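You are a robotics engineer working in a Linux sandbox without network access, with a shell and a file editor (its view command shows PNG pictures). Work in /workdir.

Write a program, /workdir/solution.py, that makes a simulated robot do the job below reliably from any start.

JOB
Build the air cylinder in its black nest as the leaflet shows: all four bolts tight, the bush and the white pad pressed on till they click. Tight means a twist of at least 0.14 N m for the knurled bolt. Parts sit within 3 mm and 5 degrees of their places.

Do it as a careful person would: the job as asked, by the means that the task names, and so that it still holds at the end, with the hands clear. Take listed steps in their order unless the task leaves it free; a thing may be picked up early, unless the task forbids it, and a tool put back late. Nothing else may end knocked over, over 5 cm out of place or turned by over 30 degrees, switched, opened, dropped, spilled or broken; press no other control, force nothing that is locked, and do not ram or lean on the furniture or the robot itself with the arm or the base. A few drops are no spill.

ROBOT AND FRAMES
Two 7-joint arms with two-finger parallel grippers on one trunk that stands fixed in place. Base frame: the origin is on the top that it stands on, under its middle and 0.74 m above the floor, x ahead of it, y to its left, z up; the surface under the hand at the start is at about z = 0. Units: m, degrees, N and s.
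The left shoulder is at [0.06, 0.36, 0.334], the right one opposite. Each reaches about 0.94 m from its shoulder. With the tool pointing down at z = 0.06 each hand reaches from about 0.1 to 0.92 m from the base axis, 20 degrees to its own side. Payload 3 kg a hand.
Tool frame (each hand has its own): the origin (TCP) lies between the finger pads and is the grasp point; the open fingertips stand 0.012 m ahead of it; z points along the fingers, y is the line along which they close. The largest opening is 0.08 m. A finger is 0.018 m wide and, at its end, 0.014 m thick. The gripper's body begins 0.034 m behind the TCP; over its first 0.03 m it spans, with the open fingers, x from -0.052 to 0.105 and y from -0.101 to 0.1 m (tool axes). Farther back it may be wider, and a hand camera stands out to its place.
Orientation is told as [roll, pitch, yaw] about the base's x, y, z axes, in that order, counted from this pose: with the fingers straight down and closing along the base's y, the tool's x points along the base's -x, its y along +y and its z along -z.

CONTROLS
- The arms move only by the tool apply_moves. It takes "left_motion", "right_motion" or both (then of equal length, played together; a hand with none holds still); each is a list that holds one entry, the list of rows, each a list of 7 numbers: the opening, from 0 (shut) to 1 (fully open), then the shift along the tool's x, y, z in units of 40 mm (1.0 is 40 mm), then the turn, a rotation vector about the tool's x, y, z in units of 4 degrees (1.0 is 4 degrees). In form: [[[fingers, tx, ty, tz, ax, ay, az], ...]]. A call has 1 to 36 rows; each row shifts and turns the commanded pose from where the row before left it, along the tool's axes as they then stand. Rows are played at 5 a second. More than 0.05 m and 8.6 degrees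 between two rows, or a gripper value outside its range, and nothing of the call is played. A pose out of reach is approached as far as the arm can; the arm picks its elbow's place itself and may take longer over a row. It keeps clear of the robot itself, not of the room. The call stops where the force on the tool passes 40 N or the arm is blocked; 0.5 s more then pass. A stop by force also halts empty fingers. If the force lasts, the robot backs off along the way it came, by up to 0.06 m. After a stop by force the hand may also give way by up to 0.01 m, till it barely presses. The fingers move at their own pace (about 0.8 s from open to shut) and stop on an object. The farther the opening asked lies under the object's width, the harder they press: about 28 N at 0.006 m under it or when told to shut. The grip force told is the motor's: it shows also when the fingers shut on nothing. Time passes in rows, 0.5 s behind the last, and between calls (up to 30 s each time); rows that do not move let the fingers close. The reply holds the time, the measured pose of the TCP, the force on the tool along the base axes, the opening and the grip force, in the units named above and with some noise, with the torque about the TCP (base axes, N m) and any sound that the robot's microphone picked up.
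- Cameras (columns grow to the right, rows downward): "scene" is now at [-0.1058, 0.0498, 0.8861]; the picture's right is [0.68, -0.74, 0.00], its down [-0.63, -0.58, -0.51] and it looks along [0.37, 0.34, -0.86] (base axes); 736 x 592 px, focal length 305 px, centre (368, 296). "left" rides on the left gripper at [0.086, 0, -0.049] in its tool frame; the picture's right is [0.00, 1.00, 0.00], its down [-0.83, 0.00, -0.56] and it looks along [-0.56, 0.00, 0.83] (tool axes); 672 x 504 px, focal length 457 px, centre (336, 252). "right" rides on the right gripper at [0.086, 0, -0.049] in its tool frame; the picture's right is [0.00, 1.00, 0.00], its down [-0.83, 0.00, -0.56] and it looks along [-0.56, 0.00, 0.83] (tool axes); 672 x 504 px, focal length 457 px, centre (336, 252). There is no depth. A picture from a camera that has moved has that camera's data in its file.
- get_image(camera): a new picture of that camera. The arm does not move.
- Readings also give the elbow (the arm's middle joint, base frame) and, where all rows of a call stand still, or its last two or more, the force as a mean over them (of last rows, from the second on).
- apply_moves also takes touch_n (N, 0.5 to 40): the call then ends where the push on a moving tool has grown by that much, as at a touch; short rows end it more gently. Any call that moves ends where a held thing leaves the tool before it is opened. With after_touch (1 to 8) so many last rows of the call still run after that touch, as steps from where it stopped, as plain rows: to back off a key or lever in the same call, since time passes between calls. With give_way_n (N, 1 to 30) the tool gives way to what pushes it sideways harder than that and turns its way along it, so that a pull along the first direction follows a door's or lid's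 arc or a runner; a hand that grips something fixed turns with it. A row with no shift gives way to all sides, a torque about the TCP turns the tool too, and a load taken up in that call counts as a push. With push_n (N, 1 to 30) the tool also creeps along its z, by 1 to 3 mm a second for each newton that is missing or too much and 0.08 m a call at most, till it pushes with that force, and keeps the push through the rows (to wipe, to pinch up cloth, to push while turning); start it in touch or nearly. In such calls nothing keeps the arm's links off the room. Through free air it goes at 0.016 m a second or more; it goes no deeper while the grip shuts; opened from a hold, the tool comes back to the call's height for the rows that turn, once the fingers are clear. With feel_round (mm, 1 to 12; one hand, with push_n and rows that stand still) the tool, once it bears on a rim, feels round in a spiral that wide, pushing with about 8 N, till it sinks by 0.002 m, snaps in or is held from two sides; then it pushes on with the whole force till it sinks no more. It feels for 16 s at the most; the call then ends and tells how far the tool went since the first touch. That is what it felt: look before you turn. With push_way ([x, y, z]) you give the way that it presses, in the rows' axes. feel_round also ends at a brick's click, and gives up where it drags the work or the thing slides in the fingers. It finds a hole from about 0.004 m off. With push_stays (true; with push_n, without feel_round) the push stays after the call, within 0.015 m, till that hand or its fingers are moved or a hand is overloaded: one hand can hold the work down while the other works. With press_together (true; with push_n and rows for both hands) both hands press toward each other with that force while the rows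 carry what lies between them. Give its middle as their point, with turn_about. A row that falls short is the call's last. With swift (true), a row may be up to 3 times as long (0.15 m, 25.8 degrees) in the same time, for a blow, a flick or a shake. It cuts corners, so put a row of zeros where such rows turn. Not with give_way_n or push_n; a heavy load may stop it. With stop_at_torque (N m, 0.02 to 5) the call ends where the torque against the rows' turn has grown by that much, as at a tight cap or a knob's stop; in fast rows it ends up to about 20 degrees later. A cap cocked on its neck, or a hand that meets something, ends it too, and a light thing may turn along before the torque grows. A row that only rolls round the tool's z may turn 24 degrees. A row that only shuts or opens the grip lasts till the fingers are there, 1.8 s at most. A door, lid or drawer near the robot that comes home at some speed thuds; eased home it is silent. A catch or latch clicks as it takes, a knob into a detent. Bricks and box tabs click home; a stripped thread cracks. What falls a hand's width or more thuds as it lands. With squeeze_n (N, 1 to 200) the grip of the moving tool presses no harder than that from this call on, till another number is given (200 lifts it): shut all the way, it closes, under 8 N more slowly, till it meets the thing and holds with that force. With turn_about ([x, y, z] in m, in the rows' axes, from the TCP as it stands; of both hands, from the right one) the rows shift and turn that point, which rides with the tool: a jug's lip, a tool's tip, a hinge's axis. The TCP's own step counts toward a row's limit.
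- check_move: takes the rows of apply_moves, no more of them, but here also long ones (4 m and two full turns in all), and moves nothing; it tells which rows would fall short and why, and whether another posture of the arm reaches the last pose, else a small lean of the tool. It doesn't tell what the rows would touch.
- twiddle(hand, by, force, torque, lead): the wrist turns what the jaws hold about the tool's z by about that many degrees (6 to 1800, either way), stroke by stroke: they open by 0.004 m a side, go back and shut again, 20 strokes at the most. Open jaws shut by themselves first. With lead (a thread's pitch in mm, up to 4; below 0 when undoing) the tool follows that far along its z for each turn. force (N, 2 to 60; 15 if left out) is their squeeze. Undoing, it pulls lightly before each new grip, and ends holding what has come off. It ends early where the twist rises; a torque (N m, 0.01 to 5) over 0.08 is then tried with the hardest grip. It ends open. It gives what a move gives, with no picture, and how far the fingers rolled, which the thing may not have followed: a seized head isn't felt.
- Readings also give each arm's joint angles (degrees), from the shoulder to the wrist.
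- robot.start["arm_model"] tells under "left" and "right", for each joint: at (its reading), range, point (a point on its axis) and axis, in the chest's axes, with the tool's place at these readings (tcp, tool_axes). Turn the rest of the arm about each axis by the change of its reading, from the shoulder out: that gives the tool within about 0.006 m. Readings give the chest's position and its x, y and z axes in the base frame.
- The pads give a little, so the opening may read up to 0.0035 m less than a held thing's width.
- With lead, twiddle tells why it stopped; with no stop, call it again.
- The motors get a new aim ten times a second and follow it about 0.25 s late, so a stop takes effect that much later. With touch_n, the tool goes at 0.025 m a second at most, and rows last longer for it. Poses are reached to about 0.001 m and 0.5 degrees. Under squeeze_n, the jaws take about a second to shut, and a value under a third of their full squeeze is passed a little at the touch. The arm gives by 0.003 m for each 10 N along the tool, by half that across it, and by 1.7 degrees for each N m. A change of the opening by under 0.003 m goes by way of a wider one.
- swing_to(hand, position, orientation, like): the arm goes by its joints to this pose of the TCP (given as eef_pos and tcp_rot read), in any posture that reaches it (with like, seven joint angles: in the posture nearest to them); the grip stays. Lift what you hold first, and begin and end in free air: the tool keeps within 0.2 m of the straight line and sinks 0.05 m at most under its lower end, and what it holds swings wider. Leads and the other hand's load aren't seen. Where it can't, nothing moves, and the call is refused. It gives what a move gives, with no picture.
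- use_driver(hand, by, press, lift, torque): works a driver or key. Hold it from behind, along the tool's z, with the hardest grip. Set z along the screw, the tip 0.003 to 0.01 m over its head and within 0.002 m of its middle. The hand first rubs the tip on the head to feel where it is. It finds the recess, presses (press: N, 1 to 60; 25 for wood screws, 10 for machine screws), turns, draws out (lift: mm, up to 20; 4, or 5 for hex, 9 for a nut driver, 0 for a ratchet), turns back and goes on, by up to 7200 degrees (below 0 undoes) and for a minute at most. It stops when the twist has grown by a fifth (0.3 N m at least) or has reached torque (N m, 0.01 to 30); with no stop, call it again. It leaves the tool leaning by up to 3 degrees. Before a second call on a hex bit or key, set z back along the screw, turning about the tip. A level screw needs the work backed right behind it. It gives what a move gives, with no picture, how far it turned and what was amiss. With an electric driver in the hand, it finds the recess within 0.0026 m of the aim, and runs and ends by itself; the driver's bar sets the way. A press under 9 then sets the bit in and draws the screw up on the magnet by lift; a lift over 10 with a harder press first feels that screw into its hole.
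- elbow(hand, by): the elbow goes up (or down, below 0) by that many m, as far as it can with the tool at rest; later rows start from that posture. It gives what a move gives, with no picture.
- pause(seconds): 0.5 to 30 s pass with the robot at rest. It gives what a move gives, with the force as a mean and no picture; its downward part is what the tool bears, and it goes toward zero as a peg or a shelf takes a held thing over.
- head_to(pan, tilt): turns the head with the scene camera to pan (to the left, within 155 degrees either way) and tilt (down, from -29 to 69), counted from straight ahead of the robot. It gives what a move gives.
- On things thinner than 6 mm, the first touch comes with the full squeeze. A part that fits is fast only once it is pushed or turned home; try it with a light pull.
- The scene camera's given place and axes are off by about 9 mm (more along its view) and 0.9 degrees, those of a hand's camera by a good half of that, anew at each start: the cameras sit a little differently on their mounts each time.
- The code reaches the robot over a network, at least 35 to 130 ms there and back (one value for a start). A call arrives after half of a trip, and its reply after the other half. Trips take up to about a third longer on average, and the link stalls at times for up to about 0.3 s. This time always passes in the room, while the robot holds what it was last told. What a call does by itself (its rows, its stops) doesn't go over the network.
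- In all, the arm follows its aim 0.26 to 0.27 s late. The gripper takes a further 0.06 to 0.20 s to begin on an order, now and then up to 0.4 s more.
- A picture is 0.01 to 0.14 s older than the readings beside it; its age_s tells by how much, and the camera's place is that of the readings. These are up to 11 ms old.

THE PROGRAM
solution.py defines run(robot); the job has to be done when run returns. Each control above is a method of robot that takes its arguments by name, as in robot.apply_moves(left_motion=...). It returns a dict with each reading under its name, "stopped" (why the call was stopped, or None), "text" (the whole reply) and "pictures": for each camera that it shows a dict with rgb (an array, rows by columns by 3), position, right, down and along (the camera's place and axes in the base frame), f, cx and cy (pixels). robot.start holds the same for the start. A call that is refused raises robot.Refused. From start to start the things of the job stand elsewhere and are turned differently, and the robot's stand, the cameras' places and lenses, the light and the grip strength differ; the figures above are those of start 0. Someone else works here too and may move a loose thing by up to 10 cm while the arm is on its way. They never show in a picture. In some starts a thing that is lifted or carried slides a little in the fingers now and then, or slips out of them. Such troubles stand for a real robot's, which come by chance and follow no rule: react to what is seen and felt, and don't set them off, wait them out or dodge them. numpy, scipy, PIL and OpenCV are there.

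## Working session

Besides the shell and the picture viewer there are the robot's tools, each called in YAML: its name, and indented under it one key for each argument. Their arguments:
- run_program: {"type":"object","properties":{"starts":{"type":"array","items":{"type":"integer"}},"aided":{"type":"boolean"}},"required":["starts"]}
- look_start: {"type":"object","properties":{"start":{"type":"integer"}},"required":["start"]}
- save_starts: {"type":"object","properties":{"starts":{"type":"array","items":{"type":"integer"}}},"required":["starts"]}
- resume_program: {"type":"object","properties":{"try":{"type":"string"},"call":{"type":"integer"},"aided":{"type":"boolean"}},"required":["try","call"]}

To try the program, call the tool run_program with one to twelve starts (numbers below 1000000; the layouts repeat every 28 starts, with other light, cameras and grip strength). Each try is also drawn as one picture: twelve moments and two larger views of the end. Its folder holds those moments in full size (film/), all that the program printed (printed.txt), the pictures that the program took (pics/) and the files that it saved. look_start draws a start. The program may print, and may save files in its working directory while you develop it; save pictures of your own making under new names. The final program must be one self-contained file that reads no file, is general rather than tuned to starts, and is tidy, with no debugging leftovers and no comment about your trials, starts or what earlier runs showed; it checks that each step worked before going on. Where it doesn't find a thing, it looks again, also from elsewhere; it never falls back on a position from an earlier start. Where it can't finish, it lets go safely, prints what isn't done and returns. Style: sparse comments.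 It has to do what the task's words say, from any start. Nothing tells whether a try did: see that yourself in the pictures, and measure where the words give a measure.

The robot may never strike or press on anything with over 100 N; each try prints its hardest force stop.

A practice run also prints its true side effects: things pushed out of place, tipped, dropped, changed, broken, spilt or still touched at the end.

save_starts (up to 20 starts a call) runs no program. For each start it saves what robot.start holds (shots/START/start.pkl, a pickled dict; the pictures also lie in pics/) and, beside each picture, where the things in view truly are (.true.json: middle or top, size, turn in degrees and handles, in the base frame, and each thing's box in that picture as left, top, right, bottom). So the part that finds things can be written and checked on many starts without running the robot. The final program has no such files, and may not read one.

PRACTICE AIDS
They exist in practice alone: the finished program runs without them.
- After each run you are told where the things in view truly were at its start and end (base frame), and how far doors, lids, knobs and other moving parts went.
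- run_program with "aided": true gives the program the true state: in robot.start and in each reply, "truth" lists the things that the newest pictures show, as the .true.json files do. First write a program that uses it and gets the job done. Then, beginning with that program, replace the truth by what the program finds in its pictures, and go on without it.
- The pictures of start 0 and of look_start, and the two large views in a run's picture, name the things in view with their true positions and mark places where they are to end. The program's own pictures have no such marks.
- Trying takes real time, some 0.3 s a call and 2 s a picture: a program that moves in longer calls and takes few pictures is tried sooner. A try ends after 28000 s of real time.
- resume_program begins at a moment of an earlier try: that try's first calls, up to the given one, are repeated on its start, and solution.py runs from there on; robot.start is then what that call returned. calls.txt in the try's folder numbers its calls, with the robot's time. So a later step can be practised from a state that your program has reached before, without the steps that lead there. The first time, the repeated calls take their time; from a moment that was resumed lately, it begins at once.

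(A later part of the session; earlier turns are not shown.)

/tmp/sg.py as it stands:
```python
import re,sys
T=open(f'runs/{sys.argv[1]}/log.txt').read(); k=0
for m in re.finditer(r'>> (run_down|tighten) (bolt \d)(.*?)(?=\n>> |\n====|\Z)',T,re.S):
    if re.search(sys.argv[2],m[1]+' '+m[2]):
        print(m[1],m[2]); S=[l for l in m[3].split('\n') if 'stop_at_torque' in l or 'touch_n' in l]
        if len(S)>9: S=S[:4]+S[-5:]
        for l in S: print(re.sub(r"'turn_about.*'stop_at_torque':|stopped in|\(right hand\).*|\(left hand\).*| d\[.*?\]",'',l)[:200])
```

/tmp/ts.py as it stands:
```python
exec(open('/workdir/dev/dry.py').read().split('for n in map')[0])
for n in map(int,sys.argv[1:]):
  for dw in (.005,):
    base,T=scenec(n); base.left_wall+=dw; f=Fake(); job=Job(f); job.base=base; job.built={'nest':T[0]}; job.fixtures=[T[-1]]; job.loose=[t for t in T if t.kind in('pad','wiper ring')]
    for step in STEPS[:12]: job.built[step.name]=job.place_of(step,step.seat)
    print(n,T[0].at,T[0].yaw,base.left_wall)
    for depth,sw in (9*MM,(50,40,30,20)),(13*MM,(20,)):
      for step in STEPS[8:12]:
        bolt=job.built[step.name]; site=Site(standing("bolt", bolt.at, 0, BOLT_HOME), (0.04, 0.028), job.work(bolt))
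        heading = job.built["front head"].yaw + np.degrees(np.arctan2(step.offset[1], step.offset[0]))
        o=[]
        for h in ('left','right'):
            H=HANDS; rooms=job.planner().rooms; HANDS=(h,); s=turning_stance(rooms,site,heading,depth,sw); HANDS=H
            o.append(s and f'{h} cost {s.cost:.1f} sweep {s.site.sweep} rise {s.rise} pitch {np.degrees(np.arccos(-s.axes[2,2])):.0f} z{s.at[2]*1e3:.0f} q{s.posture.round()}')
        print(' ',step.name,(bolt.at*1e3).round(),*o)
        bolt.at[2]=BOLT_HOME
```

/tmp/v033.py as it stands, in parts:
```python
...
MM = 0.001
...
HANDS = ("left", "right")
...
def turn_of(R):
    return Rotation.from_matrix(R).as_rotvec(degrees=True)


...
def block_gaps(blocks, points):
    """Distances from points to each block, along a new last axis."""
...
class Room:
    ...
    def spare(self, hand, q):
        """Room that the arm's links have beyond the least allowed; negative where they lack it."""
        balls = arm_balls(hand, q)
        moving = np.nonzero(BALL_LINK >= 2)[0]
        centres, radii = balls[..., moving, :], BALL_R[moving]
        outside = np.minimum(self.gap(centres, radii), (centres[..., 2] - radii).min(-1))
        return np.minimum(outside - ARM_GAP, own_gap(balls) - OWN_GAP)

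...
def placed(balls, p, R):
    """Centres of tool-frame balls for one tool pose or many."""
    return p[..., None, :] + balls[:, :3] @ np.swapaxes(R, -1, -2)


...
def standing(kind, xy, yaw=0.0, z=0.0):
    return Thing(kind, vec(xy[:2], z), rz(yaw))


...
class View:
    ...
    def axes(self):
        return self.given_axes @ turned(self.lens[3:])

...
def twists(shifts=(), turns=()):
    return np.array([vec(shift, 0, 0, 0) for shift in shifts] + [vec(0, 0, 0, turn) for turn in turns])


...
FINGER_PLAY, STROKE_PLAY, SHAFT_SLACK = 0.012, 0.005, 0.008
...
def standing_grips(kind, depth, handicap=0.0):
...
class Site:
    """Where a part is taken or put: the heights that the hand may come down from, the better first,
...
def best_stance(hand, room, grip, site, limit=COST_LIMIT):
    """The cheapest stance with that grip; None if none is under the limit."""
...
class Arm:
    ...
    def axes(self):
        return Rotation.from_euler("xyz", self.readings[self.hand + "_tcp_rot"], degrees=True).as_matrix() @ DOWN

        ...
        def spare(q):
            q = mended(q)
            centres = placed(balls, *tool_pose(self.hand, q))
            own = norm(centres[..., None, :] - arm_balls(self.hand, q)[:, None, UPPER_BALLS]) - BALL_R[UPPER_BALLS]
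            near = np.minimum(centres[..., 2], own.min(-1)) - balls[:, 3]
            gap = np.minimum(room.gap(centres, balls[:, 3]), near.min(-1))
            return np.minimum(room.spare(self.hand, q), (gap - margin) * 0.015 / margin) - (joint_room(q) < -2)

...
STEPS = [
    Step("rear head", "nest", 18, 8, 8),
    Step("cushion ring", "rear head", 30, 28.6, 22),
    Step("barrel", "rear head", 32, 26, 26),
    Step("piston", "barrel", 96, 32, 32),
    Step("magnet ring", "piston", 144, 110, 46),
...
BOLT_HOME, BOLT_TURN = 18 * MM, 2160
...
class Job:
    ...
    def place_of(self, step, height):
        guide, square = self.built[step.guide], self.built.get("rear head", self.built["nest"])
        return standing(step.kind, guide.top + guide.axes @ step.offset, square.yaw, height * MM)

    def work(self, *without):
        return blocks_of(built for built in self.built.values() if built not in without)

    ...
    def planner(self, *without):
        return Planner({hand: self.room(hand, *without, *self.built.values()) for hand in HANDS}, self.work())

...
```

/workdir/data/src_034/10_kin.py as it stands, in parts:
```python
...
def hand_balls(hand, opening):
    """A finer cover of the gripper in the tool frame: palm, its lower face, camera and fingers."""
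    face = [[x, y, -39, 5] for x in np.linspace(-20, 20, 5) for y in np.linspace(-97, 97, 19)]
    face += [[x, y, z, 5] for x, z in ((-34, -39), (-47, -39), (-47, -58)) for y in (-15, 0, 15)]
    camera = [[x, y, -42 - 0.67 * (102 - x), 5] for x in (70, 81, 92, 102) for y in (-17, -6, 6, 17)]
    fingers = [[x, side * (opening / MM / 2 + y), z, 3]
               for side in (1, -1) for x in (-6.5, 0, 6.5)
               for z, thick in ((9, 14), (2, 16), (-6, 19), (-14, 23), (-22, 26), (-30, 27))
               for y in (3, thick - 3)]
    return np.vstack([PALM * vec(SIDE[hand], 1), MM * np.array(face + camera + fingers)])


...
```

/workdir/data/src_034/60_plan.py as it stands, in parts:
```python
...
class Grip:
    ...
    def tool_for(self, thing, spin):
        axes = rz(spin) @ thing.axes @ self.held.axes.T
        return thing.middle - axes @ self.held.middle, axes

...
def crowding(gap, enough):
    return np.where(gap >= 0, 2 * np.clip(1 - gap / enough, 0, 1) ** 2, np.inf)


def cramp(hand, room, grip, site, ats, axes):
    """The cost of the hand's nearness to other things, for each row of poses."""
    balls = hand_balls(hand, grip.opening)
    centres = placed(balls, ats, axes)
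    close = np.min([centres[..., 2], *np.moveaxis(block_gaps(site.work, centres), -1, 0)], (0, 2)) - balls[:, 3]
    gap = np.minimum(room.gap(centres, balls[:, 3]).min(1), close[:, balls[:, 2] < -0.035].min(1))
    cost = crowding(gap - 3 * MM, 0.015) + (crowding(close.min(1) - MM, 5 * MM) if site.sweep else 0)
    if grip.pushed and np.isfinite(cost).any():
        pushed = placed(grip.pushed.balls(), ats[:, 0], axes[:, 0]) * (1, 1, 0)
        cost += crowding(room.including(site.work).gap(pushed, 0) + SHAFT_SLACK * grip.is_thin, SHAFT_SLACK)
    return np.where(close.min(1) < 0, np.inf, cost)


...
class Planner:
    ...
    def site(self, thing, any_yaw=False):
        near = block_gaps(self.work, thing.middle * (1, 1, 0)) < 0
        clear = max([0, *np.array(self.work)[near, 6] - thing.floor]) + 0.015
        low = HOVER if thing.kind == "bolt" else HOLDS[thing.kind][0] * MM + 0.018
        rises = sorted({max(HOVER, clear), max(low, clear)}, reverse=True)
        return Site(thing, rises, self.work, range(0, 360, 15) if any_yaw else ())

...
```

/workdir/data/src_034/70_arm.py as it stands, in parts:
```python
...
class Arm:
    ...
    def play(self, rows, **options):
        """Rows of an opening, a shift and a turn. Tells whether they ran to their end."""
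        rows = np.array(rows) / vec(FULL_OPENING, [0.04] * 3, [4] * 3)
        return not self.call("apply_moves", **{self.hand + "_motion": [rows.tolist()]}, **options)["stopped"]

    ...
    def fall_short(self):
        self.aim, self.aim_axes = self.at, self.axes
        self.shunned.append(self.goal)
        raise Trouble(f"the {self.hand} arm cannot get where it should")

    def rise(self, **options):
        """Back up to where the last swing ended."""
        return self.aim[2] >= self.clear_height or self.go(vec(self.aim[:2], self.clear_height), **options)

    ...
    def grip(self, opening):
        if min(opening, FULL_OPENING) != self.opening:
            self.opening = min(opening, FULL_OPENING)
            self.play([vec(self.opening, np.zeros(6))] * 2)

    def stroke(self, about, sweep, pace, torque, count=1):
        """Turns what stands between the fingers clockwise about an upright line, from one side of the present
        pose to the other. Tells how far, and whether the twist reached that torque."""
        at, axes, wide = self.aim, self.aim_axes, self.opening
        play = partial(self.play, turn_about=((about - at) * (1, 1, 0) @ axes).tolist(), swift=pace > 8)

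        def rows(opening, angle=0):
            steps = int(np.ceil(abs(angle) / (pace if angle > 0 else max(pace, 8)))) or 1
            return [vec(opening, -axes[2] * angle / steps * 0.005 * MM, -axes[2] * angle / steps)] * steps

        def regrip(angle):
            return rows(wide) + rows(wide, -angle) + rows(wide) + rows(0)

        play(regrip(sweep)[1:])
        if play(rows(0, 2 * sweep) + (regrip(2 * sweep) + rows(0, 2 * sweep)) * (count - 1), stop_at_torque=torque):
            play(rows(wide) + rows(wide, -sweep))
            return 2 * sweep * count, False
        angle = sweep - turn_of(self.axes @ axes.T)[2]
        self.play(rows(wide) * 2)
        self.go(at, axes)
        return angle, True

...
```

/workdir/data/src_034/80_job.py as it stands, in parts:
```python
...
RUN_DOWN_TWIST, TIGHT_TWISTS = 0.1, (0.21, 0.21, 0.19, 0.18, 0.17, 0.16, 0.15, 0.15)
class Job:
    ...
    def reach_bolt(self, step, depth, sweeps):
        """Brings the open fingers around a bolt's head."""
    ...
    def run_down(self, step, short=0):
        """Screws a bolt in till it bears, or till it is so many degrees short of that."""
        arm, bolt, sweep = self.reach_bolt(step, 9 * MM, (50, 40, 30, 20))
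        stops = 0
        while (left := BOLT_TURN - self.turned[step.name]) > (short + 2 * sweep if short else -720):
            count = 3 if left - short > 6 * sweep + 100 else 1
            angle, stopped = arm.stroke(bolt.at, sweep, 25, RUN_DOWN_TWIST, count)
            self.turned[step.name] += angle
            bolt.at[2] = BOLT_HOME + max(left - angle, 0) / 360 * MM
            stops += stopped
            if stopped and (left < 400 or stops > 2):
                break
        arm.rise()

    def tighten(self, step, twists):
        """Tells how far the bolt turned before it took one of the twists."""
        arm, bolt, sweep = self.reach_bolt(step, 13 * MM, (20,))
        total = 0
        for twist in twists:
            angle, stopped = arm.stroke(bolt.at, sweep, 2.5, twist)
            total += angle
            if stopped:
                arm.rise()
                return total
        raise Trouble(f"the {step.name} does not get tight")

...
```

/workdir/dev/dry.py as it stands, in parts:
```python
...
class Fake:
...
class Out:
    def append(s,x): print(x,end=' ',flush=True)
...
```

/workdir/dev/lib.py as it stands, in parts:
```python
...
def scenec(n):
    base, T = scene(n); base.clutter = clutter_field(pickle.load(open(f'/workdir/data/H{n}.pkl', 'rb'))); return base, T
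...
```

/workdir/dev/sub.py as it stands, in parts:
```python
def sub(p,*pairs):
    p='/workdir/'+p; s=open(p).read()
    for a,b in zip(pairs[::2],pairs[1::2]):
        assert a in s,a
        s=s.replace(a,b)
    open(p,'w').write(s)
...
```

```bash
cd /workdir; cat > /tmp/ed.py <<'E'
exec(open('dev/sub.py').read())
sub('src/10_kin.py','for y in (3, thick - 3)]','for y in (3, thick / 2, thick - 3)[::1 if x else 2]]')
sub('src/60_plan.py','''    balls = hand_balls(hand, grip.opening)
    centres = placed(balls, ats, axes)
''','''    balls = np.vstack([hand_balls(hand, opening) for opening in (grip.opening, grip.width)[:1 + bool(site.sweep)]])
    centres = placed(balls, ats, axes)
''')
sub('src/70_arm.py','def stroke(self, about, sweep, pace, torque, count=1):','def stroke(self, about, sweep, pace, torque, count=1, shut=0):',
'rows(wide) + rows(0)\n','rows(wide) + rows(shut)\n',
'''        play(regrip(sweep)[1:])
        if play(rows(0, 2 * sweep) + (regrip(2 * sweep) + rows(0, 2 * sweep)) * (count - 1), stop_at_torque=torque):
''','''        turn = rows(shut, 2 * sweep)
        play(regrip(sweep)[1:])
        if play(turn + (regrip(2 * sweep) + turn) * (count - 1), stop_at_torque=torque):
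''')
sub('src/80_job.py','''        stops = 0
        while (left''','''        while (left''',
'count = 3 if left - short > 6 * sweep + 100 else 1','count = 3 if left - short > 6 * sweep + 100 and not self.tries[step.name] else 1',
'''            stops += stopped
            if stopped and (left < 400 or stops > 2):
                break
''','''            self.tries[step.name] += stopped
            if stopped and (left < 400 or self.tries[step.name] > 6):
                break
            if stopped and self.tries[step.name] % 3 == 0:
                arm.fall_short()
''',
'''        """Tells how far the bolt turned before it took one of the twists."""
        arm, bolt, sweep = self.reach_bolt(step, 13 * MM, (20,))
''','''        """Tells how far the bolt turned before it took one of the twists. An empty stroke first shows that the hand
        meets nothing else, and a stop at the very end of a stroke does not count."""
        arm, bolt, sweep = self.reach_bolt(step, 13 * MM, (20,))
        if arm.stroke(bolt.at, sweep, 8, RUN_DOWN_TWIST, shut=arm.opening)[1]:
            arm.fall_short()
''',
'''            if stopped:
                arm.rise()
                return total
''','''            if stopped and angle < 1.5 * sweep:
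                arm.rise()
                return total
        arm.shunned += [arm.goal] * stopped
''')
E
python /tmp/ed.py; diff -r data/src_034 src; dev/mk.sh 99; awk 'length>120' src/*.py; sed -i 's/for dw in (.005,):/for dw in (.005,):/' /tmp/ts.py; OMP_NUM_THREADS=1 timeout 200 python /tmp/ts.py 27 0 3 8 10
```

```text
diff -r data/src_034/10_kin.py src/10_kin.py
71c71
<                for y in (3, thick - 3)]
---
>                for y in (3, thick / 2, thick - 3)[::1 if x else 2]]
diff -r data/src_034/60_plan.py src/60_plan.py
197c197
<     balls = hand_balls(hand, grip.opening)
---
>     balls = np.vstack([hand_balls(hand, opening) for opening in (grip.opening, grip.width)[:1 + bool(site.sweep)]])
diff -r data/src_034/70_arm.py src/70_arm.py
107c107
<     def stroke(self, about, sweep, pace, torque, count=1):
---
>     def stroke(self, about, sweep, pace, torque, count=1, shut=0):
118c118
<             return rows(wide) + rows(wide, -angle) + rows(wide) + rows(0)
---
>             return rows(wide) + rows(wide, -angle) + rows(wide) + rows(shut)
119a120
>         turn = rows(shut, 2 * sweep)
121c122
<         if play(rows(0, 2 * sweep) + (regrip(2 * sweep) + rows(0, 2 * sweep)) * (count - 1), stop_at_torque=torque):
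---
>         if play(turn + (regrip(2 * sweep) + turn) * (count - 1), stop_at_torque=torque):
diff -r data/src_034/80_job.py src/80_job.py
629d628
<         stops = 0
631c630
<             count = 3 if left - short > 6 * sweep + 100 else 1
---
>             count = 3 if left - short > 6 * sweep + 100 and not self.tries[step.name] else 1
635,636c634,635
<             stops += stopped
<             if stopped and (left < 400 or stops > 2):
---
>             self.tries[step.name] += stopped
>             if stopped and (left < 400 or self.tries[step.name] > 6):
637a637,638
>             if stopped and self.tries[step.name] % 3 == 0:
>                 arm.fall_short()
641c642,643
<         """Tells how far the bolt turned before it took one of the twists."""
---
>         """Tells how far the bolt turned before it took one of the twists. An empty stroke first shows that the hand
>         meets nothing else, and a stop at the very end of a stroke does not count."""
642a645,646
>         if arm.stroke(bolt.at, sweep, 8, RUN_DOWN_TWIST, shut=arm.opening)[1]:
>             arm.fall_short()
647c651
<             if stopped:
---
>             if stopped and angle < 1.5 * sweep:
649a654
>         arm.shunned += [arm.goal] * stopped
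27 [0.33 0.46 0.  ] 0.024402465296095195 0.7940000000000004
  bolt 1 [351. 486.  24.] left cost 6.5 sweep 40 rise 0.04 pitch 24 z144 q[-23. -11.  -2. 153.   4.  62.   7.] None
  bolt 2 [308. 443.  24.] left cost 11.1 sweep 30 rise 0.04 pitch 18 z145 q[-91. -82.  76. 160.  62. 100. -47.] right cost 10.4 sweep 20 rise 0.04 pitch 18 z145 q[ 47.  67.  51.  56. -53.  57.  16.]
  bolt 3 [351. 443.  24.] left cost 8.7 sweep 30 rise 0.04 pitch 36 z144 q[-15.  -8.  10. 151. -17.  69. -20.] right cost 8.7 sweep 40 rise 0.04 pitch 42 z143 q[ 54.  62.  19.  54.  28.  48. -80.]
  bolt 4 [308. 486.  24.] left cost 12.8 sweep 50 rise 0.04 pitch 0 z143 q[ -87.  -85.   75.  169.   74.   88. -122.] right cost 15.8 sweep 20 rise 0.04 pitch 30 z144 q[ 50.  79.  59.  40. -46.  52. -26.]
  bolt 1 [351. 486.  18.] left cost 8.0 sweep 20 rise 0.04 pitch 18 z141 q[-24. -14.   0. 157.   1.  55.   1.] right cost 12.5 sweep 20 rise 0.04 pitch 36 z141 q[ 65.  65.  12.  52. -24.  29.  19.]
  bolt 2 [308. 443.  18.] left cost 10.7 sweep 20 rise 0.04 pitch 30 z141 q[ -17.  -16.   -4.  159.    2.   67. -176.] right cost 10.4 sweep 20 rise 0.04 pitch 18 z141 q[ 47.  68.  51.  56. -53.  57.  16.]
  bolt 3 [351. 443.  18.] left cost 9.4 sweep 20 rise 0.04 pitch 24 z141 q[ -8. -14.  -3. 157. -13.  60. -17.] right cost 9.3 sweep 20 rise 0.04 pitch 24 z141 q[ 61.  65.  14.  44.   6.  56. -53.]
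  bolt 4 [308. 486.  18.] left cost 14.0 sweep 20 rise 0.04 pitch 36 z141 q[  63.  -52.  -77.  153.  -56.   98. -173.] None
0 [0.33 0.47 0.  ] 0.03808574665539914 0.7960000000000004
  bolt 1 [351. 487.  24.] left cost 6.5 sweep 40 rise 0.04 pitch 24 z144 q[-23. -11.  -2. 153.   4.  62.   7.] None
  bolt 2 [308. 444.  24.] left cost 11.1 sweep 30 rise 0.04 pitch 18 z145 q[-91. -82.  76. 160.  62. 100. -47.] right cost 10.4 sweep 20 rise 0.04 pitch 18 z145 q[ 47.  67.  50.  56. -53.  57.  16.]
  bolt 3 [351. 444.  24.] left cost 8.7 sweep 30 rise 0.04 pitch 36 z144 q[-15.  -8.   9. 151. -17.  69. -20.] right cost 8.9 sweep 30 rise 0.04 pitch 36 z144 q[ 62.  63.   7.  49.  32.  54. -77.]
  bolt 4 [308. 487.  24.] left cost 12.9 sweep 50 rise 0.04 pitch 0 z143 q[ -87.  -85.   75.  169.   74.   88. -122.] right cost 12.5 sweep 20 rise 0.04 pitch 36 z144 q[ 58.  70.  29.  44.   1.  45. -53.]
  bolt 1 [351. 487.  18.] left cost 8.0 sweep 20 rise 0.04 pitch 18 z141 q[-24. -14.  -0. 157.   0.  55.   1.] right cost 12.5 sweep 20 rise 0.04 pitch 36 z141 q[ 65.  65.  12.  52. -24.  29.  19.]
  bolt 2 [308. 444.  18.] left cost 10.8 sweep 20 rise 0.04 pitch 30 z141 q[ -17.  -16.   -4.  159.    2.   67. -176.] right cost 10.4 sweep 20 rise 0.04 pitch 18 z141 q[ 47.  68.  50.  56. -53.  57.  16.]
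  bolt 3 [351. 444.  18.] left cost 9.4 sweep 20 rise 0.04 pitch 24 z141 q[ -8. -14.  -3. 157. -13.  60. -17.] right cost 9.3 sweep 20 rise 0.04 pitch 24 z141 q[ 65.  65.   5.  44.  16.  56. -56.]
  bolt 4 [308. 487.  18.] left cost 14.0 sweep 20 rise 0.04 pitch 36 z141 q[  60.  -46.  -75.  154.  -53.   93. -176.] None
3 [0.33 0.36 0.  ] 0.048304346950106894 0.7000000000000003
  bolt 1 [351. 386.  24.] left cost 7.9 sweep 30 rise 0.04 pitch 30 z144 q[-10. -11.   1. 154.   8.  67.  10.] right cost 4.9 sweep 40 rise 0.04 pitch 6 z144 q[  68.   55.    3.   56.   -7.   64. -143.]
  bolt 2 [308. 343.  24.] left cost 13.8 sweep 20 rise 0.04 pitch 30 z144 q[  -9.  -19.    8.  161.   10.   68. -173.] right cost 4.0 sweep 40 rise 0.04 pitch 0 z143 q[  62.   45.   12.   74.   -9.   62. -140.]
  bolt 3 [351. 343.  24.] left cost 7.8 sweep 30 rise 0.04 pitch 30 z144 q[  8. -12.   0. 154.  -9.  67. -11.] right cost 3.0 sweep 50 rise 0.04 pitch 0 z143 q[ 68.  48.  -1.  67.   1.  64. -68.]
  bolt 4 [308. 386.  24.] left cost 13.0 sweep 20 rise 0.04 pitch 36 z144 q[  71.  -40.  -70.  156.  -40.   87. -167.] right cost 3.6 sweep 50 rise 0.04 pitch 0 z143 q[ 59.  59.  24.  53. -21.  72. -56.]
  bolt 1 [351. 386.  18.] left cost 9.1 sweep 20 rise 0.04 pitch 24 z141 q[-14. -15.   7. 157.   6.  61.   4.] right cost 6.7 sweep 20 rise 0.04 pitch 6 z140 q[  70.   55.   -1.   57.   -2.   62. -155.]
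  bolt 2 [308. 343.  18.] left cost 12.8 sweep 20 rise 0.04 pitch 36 z141 q[  -3.  -15.   -2.  159.   12.   71. -167.] right cost 6.0 sweep 20 rise 0.04 pitch 0 z139 q[  61.   46.   14.   74.  -11.   62. -149.]
  bolt 3 [351. 343.  18.] left cost 9.1 sweep 20 rise 0.04 pitch 24 z141 q[ 12. -15.  -7. 158.  -6.  61.  -5.] right cost 5.6 sweep 20 rise 0.04 pitch 0 z139 q[ 68.  49.  -1.  67.   1.  64. -98.]
  bolt 4 [308. 386.  18.] left cost 13.4 sweep 20 rise 0.04 pitch 36 z141 q[  71.  -39.  -71.  156.  -40.   87. -167.] right cost 6.2 sweep 20 rise 0.04 pitch 0 z139 q[ 63.  58.  17.  53. -15.  71. -38.]
8 [0.33 0.22 0.  ] -0.11231620878824043 0.5460000000000002
  bolt 1 [351. 237.  24.] left cost 8.5 sweep 30 rise 0.04 pitch 36 z144 q[   8.   -7.    4.  150.   22.   69. -158.] right cost 3.3 sweep 40 rise 0.04 pitch 0 z143 q[ 62.  29.   2. 100.  -1.  51.  10.]
  bolt 2 [308. 194.  24.] left cost 11.9 sweep 40 rise 0.04 pitch 0 z143 q[ -18.  -53.   64.  168.   57.   58. -131.] right cost 3.3 sweep 40 rise 0.04 pitch 0 z143 q[ 69.  20.  -3. 114.   2.  45.  10.]
  bolt 3 [351. 194.  24.] left cost 5.8 sweep 50 rise 0.04 pitch 18 z145 q[ 41. -12. -10. 154.  -7.  56.  -8.] right cost 3.0 sweep 50 rise 0.04 pitch 0 z143 q[ 66.  23.  -4. 110.   2.  47. -74.]
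  bolt 4 [308. 237.  24.] left cost 8.9 sweep 30 rise 0.04 pitch 30 z144 q[ 25. -13.   3. 156.  -3.  68.  -5.] right cost 3.0 sweep 50 rise 0.04 pitch 0 z143 q[ 69.  26.  -2. 105.   1.  49. -68.]
  bolt 1 [351. 237.  18.] left cost 9.1 sweep 20 rise 0.04 pitch 24 z141 q[  18.  -13.   -1.  156.   14.   59. -158.] right cost 5.3 sweep 20 rise 0.04 pitch 0 z139 q[  64.   30.   -0.  100.    0.   50. -161.]
  bolt 2 [308. 194.  18.] left cost 12.4 sweep 20 rise 0.04 pitch 54 z140 q[ 63.  -3.  -6. 152. -39.  77. -23.] right cost 5.3 sweep 20 rise 0.04 pitch 0 z139 q[  66.   21.   -0.  114.    0.   45. -149.]
  bolt 3 [351. 194.  18.] left cost 7.6 sweep 20 rise 0.04 pitch 12 z140 q[ 32. -15.  -2. 158.   0.  48.   4.] right cost 5.6 sweep 20 rise 0.04 pitch 0 z139 q[  66.   24.   -4.  110.    2.   47. -104.]
  bolt 4 [308. 237.  18.] left cost 10.2 sweep 20 rise 0.04 pitch 24 z141 q[ 27. -18.  -1. 160.   0.  62.   1.] right cost 5.6 sweep 20 rise 0.04 pitch 0 z139 q[ 69.  27.  -1. 105.   1.  48. -98.]
10 [0.33 0.26 0.  ] 0.09781565367203636 0.5940000000000002
  bolt 1 [351. 286.  24.] left cost 8.7 sweep 30 rise 0.04 pitch 36 z144 q[  12.   -8.   -8.  151.   17.   70. -161.] right cost 3.3 sweep 40 rise 0.04 pitch 0 z143 q[67. 37. -2. 87.  1. 56. 10.]
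  bolt 2 [308. 243.  24.] left cost 13.5 sweep 20 rise 0.04 pitch 30 z144 q[  11.  -17.    5.  159.   18.   65. -161.] right cost 3.3 sweep 40 rise 0.04 pitch 0 z143 q[ 67.  27.   1. 103.  -1.  50.  13.]
  bolt 3 [351. 243.  24.] left cost 6.5 sweep 40 rise 0.04 pitch 24 z144 q[ 21. -12.   3. 154.  -4.  62.  -8.] right cost 2.9 sweep 50 rise 0.04 pitch 0 z143 q[ 65.  30.  -0.  98.   0.  51. -71.]
  bolt 4 [308. 286.  24.] left cost 11.0 sweep 30 rise 0.04 pitch 30 z144 q[ 25. -17.  -4. 159.  -9.  67.  -8.] right cost 3.1 sweep 50 rise 0.04 pitch 0 z143 q[ 67.  34.   3.  92.  -2.  54. -65.]
  bolt 1 [351. 286.  18.] left cost 9.4 sweep 20 rise 0.04 pitch 30 z141 q[   0.  -12.    6.  155.   18.   64. -161.] right cost 5.3 sweep 20 rise 0.04 pitch 0 z139 q[  65.   37.    1.   87.   -1.   56. -149.]
  bolt 2 [308. 243.  18.] left cost 13.3 sweep 20 rise 0.04 pitch 36 z141 q[  10.  -14.    2.  158.   23.   68. -158.] right cost 5.3 sweep 20 rise 0.04 pitch 0 z139 q[  69.   28.   -1.  103.    1.   49. -158.]
  bolt 3 [351. 243.  18.] left cost 8.0 sweep 20 rise 0.04 pitch 18 z141 q[ 22. -15.   0. 158.  -1.  55.  -2.] right cost 5.6 sweep 20 rise 0.04 pitch 0 z139 q[  65.   31.   -0.   99.    0.   51. -101.]
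  bolt 4 [308. 286.  18.] left cost 11.7 sweep 20 rise 0.04 pitch 30 z141 q[  64.  -23.  -48.  158.  -19.   70. -170.] right cost 5.6 sweep 20 rise 0.04 pitch 0 z139 q[ 69.  34.   0.  92.  -0.  53. -56.]
```

```bash
cd /workdir; python - <<'E'
exec(open('dev/sub.py').read())
sub('src/60_plan.py','(crowding(close.min(1) - MM, 5 * MM) if site.sweep else 0)','(2 * crowding(close.min(1) - 1.5 * MM, 4 * MM) if site.sweep else 0)')
s=open('/tmp/ts.py').read()
s=s.replace("            o.append(s and f'{h} cost","""            if s:
                b=np.vstack([hand_balls(h,.0226),hand_balls(h,.0176)]); c=placed(b,*s.grip.tool_for(site.thing,np.linspace(-1,1,21)*s.site.sweep+turn_of(s.axes@s.grip.tool_for(site.thing,0)[1].T)[2])); g=(block_gaps(site.work,c).min(-1)-b[:,3]).min(1)*1e3
            o.append(s and f'{h} gap {g.min():.1f}@{g.argmin()} cost""").replace(" rise {s.rise}","")
open('/tmp/ts.py','w').write(s)
E
OMP_NUM_THREADS=1 timeout 200 python /tmp/ts.py 27 0 21 3 8; python /tmp/sg.py 031_start273 'tighten bolt 4';  python /tmp/sg.py 031_start272 'tighten bolt [123]' | grep -v touch_n; awk 'length>120' src/*.py
```

```text
tighten bolt 4
  1015 1750s apply l 'touch_n': 5.0 o23 r[-0. -0. -0.] -> [311.5 485.7 141.8] [  0.1 -36.  154.8] F[0.3 0.6 0.7] T[ 1. -2.  2.] w22.7 q[  65  -41  -84  155  -55   85 -176]  
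  1017 1756s apply l  0.21 o0 r[23.5  0.  32.4] -> [310.8 484.1 141.1] [ -0.1 -36.  135.1] F[ 2.1  0.7 -0.1] T[-3. -6.  2.] w16.9 q[  64  -42  -79  160  -65   85 -186]  
  1020 1765s apply l  0.21 o0 r[23.5  0.  32.4] -> [310.4 485.3 140.8] [  0.  -35.9 146.7] F[0.9 1.4 0.1] T[-13.   8.   5.] w16.8 q[  65  -41  -82  157  -59   85 -180]  row 12 
tighten bolt 4
  1094 1878s apply l 'touch_n': 5.0 o23 r[ 0. -0. -0.] -> [311.3 485.5 141.8] [  0.  -36.  154.8] F[ 1.1 -0.4  0.8] T[3. 1. 4.] w23.3 q[  65  -41  -84  155  -55   85 -175]  
  1096 1882s apply l  0.18 o0 r[23.5  0.  32.4] -> [311.3 485.9 141.1] [  0.1 -36.1 165.5] F[1.2 0.3 1.5] T[-2.  7.  0.] w16.9 q[  66  -40  -86  153  -51   84 -170]  row 5 
tighten bolt 1
  1042 1730s apply l  0.21 o0 r[-12.4   0.   38. ] -> [353.4 486.3 141. ] [ 0.1 18.   5.6] F[0.3 0.5 0.4] T[ 3. -6. 11.] w17.2 q[-23  -8   2 159  -6  47 -11]  
  1045 1739s apply l  0.21 o0 r[-12.4   0.   38. ] -> [353.8 486.3 141. ] [ 0.  18.1  5.1] F[-0.8  1.6  3.5] T[-1.  5. 13.] w17.1 q[-22  -8   1 159  -7  47 -11]  
  1048 1744s apply l  0.19 o0 r[-12.4   0.   38. ] -> [353.1 487.8 141. ] [ 0.  18.  43.8] F[-0.6  1.3  0.5] T[-1.  3. -5.] w16.7 q[-25  -8  -1 159   7  47  12]  row 2 
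tighten bolt 2
  1071 1782s apply r  0.21 o0 r[12.4  0.  38. ] -> [307.3 442.9 140.7] [  0.  -18.1  55.4] F[ 0.6 -0.4  0.6] T[-1.  1.  7.] w17.0 q[ 58  65  30  55 -41  51  35]  
  1074 1788s apply r  0.21 o0 r[12.4  0.  38. ] -> [308.3 442.  140.4] [ -0.1 -18.2  87.5] F[ 1.5  0.2 -0.4] T[-3.  5. -4.] w16.9 q[ 50  68  41  56 -41  50  -2]  row 4 
tighten bolt 3
  1098 1827s apply l  0.21 o0 r[-20.    0.   34.6] -> [353.5 442.1 141.4] [ -0.3  30.  -45. ] F[ 1.6 -1.9 -0.5] T[-11.   3.   8.] w17.1 q[  0  -8  -6 160 -30  53 -27]  
  1101 1837s apply l  0.21 o0 r[-20.    0.   34.6] -> [353.1 441.1 141.5] [ -0.1  30.1 -44.8] F[ 0.2 -1.1  0.5] T[5. 0. 6.] w17.1 q[  0  -8  -5 160 -30  53 -27]  
  1104 1846s apply l  0.19 o0 r[-20.    0.   34.6] -> [352.8 441.8 141. ] [ -0.2  30.3 -45. ] F[-1.9 -2.4  1.4] T[-2.  2. 12.] w17.0 q[  0  -8  -5 160 -30  53 -27]  
  1107 1852s apply l  0.18 o0 r[-20.    0.   34.6] -> [354.2 443.3 140.7] [  0.   30.  -12.8] F[ 1.1 -0.8  0.1] T[ 7. -1. -6.] w17.1 q[ -3  -4  -8 154 -14  59 -13]  row 4 
tighten bolt 1
  1137 1904s apply l  0.18 o0 r[-12.4   0.   38. ] -> [352.6 487.8 140.4] [ 0.  18.1 43.2] F[-0.3 -0.1  0.2] T[ 1. -5. -2.] w16.7 q[-25  -8  -1 159   7  47  12]  row 3 
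tighten bolt 2
  1160 1944s apply r  0.18 o0 r[12.4  0.  38. ] -> [307.2 442.7 141.2] [  0.  -18.   55.5] F[ 0.   0.4 -0.3] T[ 1.  0. 11.] w17.1 q[ 54  68  40  54 -51  54  37]  
  1163 1950s apply r  0.17 o0 r[12.4  0.  38. ] -> [308.3 442.1 140.4] [  0.1 -18.   86.5] F[ 0.5 -1.3  0.1] T[ 5. -3. -6.] w17.2 q[ 48  71  49  55 -49  53   2]  row 4 
tighten bolt 3
  1187 1984s apply l  0.18 o0 r[-20.    0.   34.6] -> [354.4 442.7 141.1] [  0.   30.2 -10.6] F[ 0.3  0.4 -0.6] T[-1.  1. -7.] w17.2 q[ -2  -4  -8 154 -13  59 -12]  row 3 
tighten bolt 1
  1217 2032s apply l  0.18 o0 r[-12.4   0.   38. ] -> [352.  488.1 140.2] [ 0.  17.9 44.3] F[-0.6 -0.6  0.3] T[ 0.  0. -4.] w16.7 q[-24  -8  -2 159   7  46  13]  row 2 
tighten bolt 2
  1240 2072s apply r  0.18 o0 r[12.4  0.  38. ] -> [307.4 443.  140.5] [  0.  -18.   55.5] F[ 0.7 -1.  -0.3] T[6. 6. 9.] w17.0 q[ 53  69  42  54 -53  55  38]  
  1243 2078s apply r  0.17 o0 r[12.4  0.  38. ] -> [308.4 442.6 140.7] [ -0.1 -17.9  85.2] F[ 0.8 -0.8  0.8] T[ 0. -1. -5.] w16.8 q[ 48  71  48  54 -49  53   3]  row 5 
tighten bolt 3
  1267 2114s apply l  0.18 o0 r[-20.    0.   34.6] -> [354.5 443.1 141.8] [  0.   29.9 -13.8] F[ 1.3 -1.9  0.2] T[ 6. -3. -2.] w16.8 q[ -2  -4  -8 154 -14  59 -13]  row 5 
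tighten bolt 1
  1297 2162s apply l  0.18 o0 r[-12.4   0.   38. ] -> [352.8 487.8 140.9] [ 0.  18.1 43.7] F[-1.   0.3 -0.7] T[ 5.  1. -8.] w17.1 q[-24  -8  -2 159   7  47  12]  row 2 
tighten bolt 2
  1320 2197s apply r  0.18 o0 r[12.4  0.  38. ] -> [308.9 441.3 141.2] [ -0.1 -18.   86.8] F[-0.7 -1.7  0.4] T[ -4. -10.  -5.] w17.4 q[ 47  71  49  55 -49  53   2]  row 4 
tighten bolt 3
  1344 2232s apply l  0.18 o0 r[-20.    0.   34.6] -> [354.8 443.  140.8] [  0.   30.1 -14.7] F[ 2.1 -0.4  0.3] T[ 5. -2. -5.] w17.2 q[ -2  -4  -8 154 -15  59 -14]  row 6 
```

```bash
cd /workdir; cat /tmp/ts.py; OMP_NUM_THREADS=1 timeout 60 python -u /tmp/ts.py 0; echo rc $?
```

```text
exec(open('/workdir/dev/dry.py').read().split('for n in map')[0])
for n in map(int,sys.argv[1:]):
  for dw in (.005,):
    base,T=scenec(n); base.left_wall+=dw; f=Fake(); job=Job(f); job.base=base; job.built={'nest':T[0]}; job.fixtures=[T[-1]]; job.loose=[t for t in T if t.kind in('pad','wiper ring')]
    for step in STEPS[:12]: job.built[step.name]=job.place_of(step,step.seat)
    print(n,T[0].at,T[0].yaw,base.left_wall)
    for depth,sw in (9*MM,(50,40,30,20)),(13*MM,(20,)):
      for step in STEPS[8:12]:
        bolt=job.built[step.name]; site=Site(standing("bolt", bolt.at, 0, BOLT_HOME), (0.04, 0.028), job.work(bolt))
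        heading = job.built["front head"].yaw + np.degrees(np.arctan2(step.offset[1], step.offset[0]))
        o=[]
        for h in ('left','right'):
            H=HANDS; rooms=job.planner().rooms; HANDS=(h,); s=turning_stance(rooms,site,heading,depth,sw); HANDS=H
            if s:
                b=np.vstack([hand_balls(h,.0226),hand_balls(h,.0176)]); c=placed(b,*s.grip.tool_for(site.thing,np.linspace(-1,1,21)*s.site.sweep+turn_of(s.axes@s.grip.tool_for(site.thing,0)[1].T)[2])); g=(block_gaps(site.work,c).min(-1)-b[:,3]).min(1)*1e3
            o.append(s and f'{h} gap {g.min():.1f}@{g.argmin()} cost {s.cost:.1f} sweep {s.site.sweep} pitch {np.degrees(np.arccos(-s.axes[2,2])):.0f} z{s.at[2]*1e3:.0f} q{s.posture.round()}')
        print(' ',step.name,(bolt.at*1e3).round(),*o)
        bolt.at[2]=BOLT_HOME
0 [0.33 0.47 0.  ] 0.03808574665539914 0.7960000000000004
  bolt 1 [351. 487.  24.] left gap 5.0@0 cost 6.5 sweep 40 pitch 24 z144 q[-23. -11.  -2. 153.   4.  62.   7.] None
  bolt 2 [308. 444.  24.] left gap 2.9@9 cost 11.8 sweep 30 pitch 18 z145 q[-91. -82.  76. 160.  62. 100. -47.] right gap 4.9@20 cost 10.4 sweep 20 pitch 18 z145 q[ 47.  67.  50.  56. -53.  57.  16.]
  bolt 3 [351. 444.  24.] left gap 5.4@20 cost 8.7 sweep 30 pitch 36 z144 q[-15.  -8.   9. 151. -17.  69. -20.] right gap 8.1@3 cost 8.9 sweep 30 pitch 36 z144 q[ 62.  63.   7.  49.  32.  54. -77.]
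  bolt 4 [308. 487.  24.] left gap 5.1@0 cost 12.8 sweep 50 pitch 0 z143 q[ -87.  -85.   75.  169.   74.   88. -122.] right gap 2.5@0 cost 13.7 sweep 20 pitch 36 z144 q[ 58.  70.  29.  44.   1.  45. -53.]
  bolt 1 [351. 487.  18.] left gap 6.5@3 cost 8.0 sweep 20 pitch 18 z141 q[-24. -14.  -0. 157.   0.  55.   1.] right gap 2.3@11 cost 14.0 sweep 20 pitch 36 z141 q[ 65.  65.  12.  52. -24.  29.  19.]
  bolt 2 [308. 444.  18.] left gap 3.1@9 cost 11.5 sweep 20 pitch 30 z141 q[ -17.  -16.   -4.  159.    2.   67. -176.] right gap 4.3@20 cost 10.6 sweep 20 pitch 18 z141 q[ 47.  68.  50.  56. -53.  57.  16.]
  bolt 3 [351. 444.  18.] left gap 7.2@18 cost 9.4 sweep 20 pitch 30 z141 q[ -2. -12.  -5. 155. -18.  64. -20.] right gap 6.8@3 cost 9.3 sweep 20 pitch 24 z141 q[ 65.  65.   5.  44.  16.  56. -56.]
  bolt 4 [308. 487.  18.] left gap 4.4@13 cost 14.5 sweep 20 pitch 18 z141 q[ 92.  87. -99. 162.  63.  88. -95.] None
rc 0
```

```bash
cd /workdir; cat > /tmp/t4.py <<'E'
exec(open('/workdir/dev/dry.py').read().split('for n in map')[0])
n=int(sys.argv[1])
base,T=scenec(n); base.left_wall+=.005; f=Fake(); job=Job(f); job.base=base; job.built={'nest':T[0]}; job.fixtures=[T[-1]]; job.loose=[t for t in T if t.kind in('pad','wiper ring')]
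for step in STEPS[:12]: job.built[step.name]=job.place_of(step,18 if step.kind=='bolt' else step.seat)
step=STEPS[11]; bolt=job.built[step.name]; site=Site(standing("bolt", bolt.at, 0, BOLT_HOME), (0.04, 0.028), job.work(bolt)); heading=135; rooms=job.planner().rooms
for depth in map(float,sys.argv[2:]):
  R=[]
  for h in HANDS:
   for grip in standing_grips('bolt',depth*MM):
    if grip.cost>1.3: continue
    grip=replace(grip,cost=4*grip.cost+5,play=STROKE_PLAY)
    for spin in [heading+side+a for side in (0,180) for a in range(-30,31,10)]:
        s=best_stance(h,rooms[h],grip,replace(site,spins=[spin],sweep=20),19)
        if s:
            b=np.vstack([hand_balls(h,.0226),hand_balls(h,.0176)]); c=placed(b,*grip.tool_for(site.thing,np.linspace(-20,20,21)+spin)); g=(block_gaps(site.work,c).min(-1)-b[:,3]).min(1)*1e3
            R.append((round(s.cost,1),f'{h} spin {spin} gap {g.min():.1f}@{g.argmin()} pitch {np.degrees(np.arccos(-s.axes[2,2])):.0f} q{s.posture.round()} spare {rooms[h].spare(h,s.posture[None])*1e3}'))
  print(n,depth,*sorted(R)[:9],sep='\n')
E
(OMP_NUM_THREADS=1 timeout 60 python -u /tmp/t4.py 27 13 > /tmp/o1 &); OMP_NUM_THREADS=1 timeout 60 python -u /tmp/t4.py 0 13 11.5; cat /tmp/o1; grep -h -E " l dq.*q\[ *[6-9][0-9] +[6-9][0-9] " runs/0[23]*/log.txt | wc -l
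```

```text
0
13.0
(np.float64(14.5), 'left spin 335 gap 4.4@13 pitch 18 q[ 92.  87. -99. 162.  63.  88. -95.] spare [21.24]')
(np.float64(14.9), 'left spin 335 gap 3.8@12 pitch 24 q[ 92.  85. -97. 160.  58.  87. -92.] spare [19.9]')
(np.float64(15.0), 'left spin 335 gap 4.9@14 pitch 12 q[-88. -89.  80. 164.  68.  90. -98.] spare [22.68]')
(np.float64(15.3), 'left spin 345 gap 3.3@20 pitch 12 q[-90. -88.  79. 163.  67.  91. -89.] spare [18.69]')
(np.float64(15.4), 'left spin 295 gap 5.5@4 pitch 0 q[ -88.  -89.   77.  169.   77.   91. -143.] spare [38.62]')
(np.float64(15.5), 'left spin 155 gap 2.3@11 pitch 36 q[  60.  -46.  -75.  154.  -53.   93. -176.] spare [22.97]')
(np.float64(15.5), 'left spin 285 gap 5.1@0 pitch 0 q[ -87.  -84.   76.  170.   75.   87. -152.] spare [37.83]')
(np.float64(15.5), 'left spin 305 gap 5.5@0 pitch 0 q[ -90.  -95.   78.  169.   79.   97. -134.] spare [39.46]')
(np.float64(15.5), 'left spin 315 gap 6.7@0 pitch 0 q[ -87.  -84.   76.  170.   75.   87. -122.] spare [37.38]')
0
11.5
(np.float64(14.2), 'left spin 335 gap 4.7@12 pitch 24 q[ 36. -36. -57. 162. -46.  72.  -8.] spare [26.44]')
(np.float64(14.3), 'left spin 335 gap 5.4@12 pitch 18 q[ 92.  87. -99. 162.  63.  89. -95.] spare [21.24]')
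(np.float64(14.4), 'left spin 155 gap 3.0@20 pitch 36 q[  62.  -52.  -76.  153.  -55.   98. -173.] spare [25.24]')
(np.float64(14.5), 'left spin 335 gap 3.9@20 pitch 30 q[ 44. -35. -62. 158. -46.  78.  -5.] spare [25.09]')
(np.float64(14.7), 'left spin 155 gap 3.9@20 pitch 30 q[  52.  -45.  -70.  157.  -53.   87. -179.] spare [20.69]')
(np.float64(14.7), 'left spin 345 gap 3.9@20 pitch 12 q[-90. -88.  79. 163.  67.  91. -89.] spare [18.69]')
(np.float64(14.9), 'left spin 335 gap 5.8@14 pitch 12 q[-88. -89.  80. 164.  68.  90. -98.] spare [22.68]')
(np.float64(15.1), 'left spin 345 gap 2.8@20 pitch 18 q[-91. -84.  80. 161.  61.  89. -86.] spare [17.61]')
(np.float64(15.4), 'left spin 295 gap 6.0@5 pitch 0 q[ -88.  -89.   77.  169.   77.   92. -143.] spare [39.08]')
27
13.0
(np.float64(14.5), 'left spin 335 gap 4.4@13 pitch 18 q[ 92.  87. -99. 162.  63.  88. -95.] spare [21.24]')
(np.float64(14.9), 'left spin 335 gap 3.8@12 pitch 24 q[ 92.  85. -97. 160.  58.  87. -92.] spare [19.9]')
(np.float64(15.0), 'left spin 335 gap 4.9@14 pitch 12 q[-88. -89.  80. 164.  68.  90. -98.] spare [22.68]')
(np.float64(15.2), 'left spin 345 gap 3.3@20 pitch 12 q[-90. -88.  79. 163.  67.  91. -89.] spare [18.69]')
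(np.float64(15.3), 'left spin 295 gap 5.5@4 pitch 0 q[ -88.  -89.   77.  169.   77.   92. -143.] spare [38.93]')
(np.float64(15.4), 'left spin 285 gap 5.1@0 pitch 0 q[ -87.  -84.   76.  170.   75.   87. -152.] spare [38.14]')
(np.float64(15.4), 'left spin 315 gap 6.7@0 pitch 0 q[ -87.  -84.   76.  170.   75.   87. -122.] spare [37.38]')
(np.float64(15.4), 'left spin 325 gap 5.5@20 pitch 0 q[ -88.  -89.   77.  169.   77.   92. -113.] spare [31.34]')
(np.float64(15.5), 'left spin 155 gap 2.3@11 pitch 36 q[  63.  -52.  -77.  153.  -56.   98. -173.] spare [25.24]')
205
```

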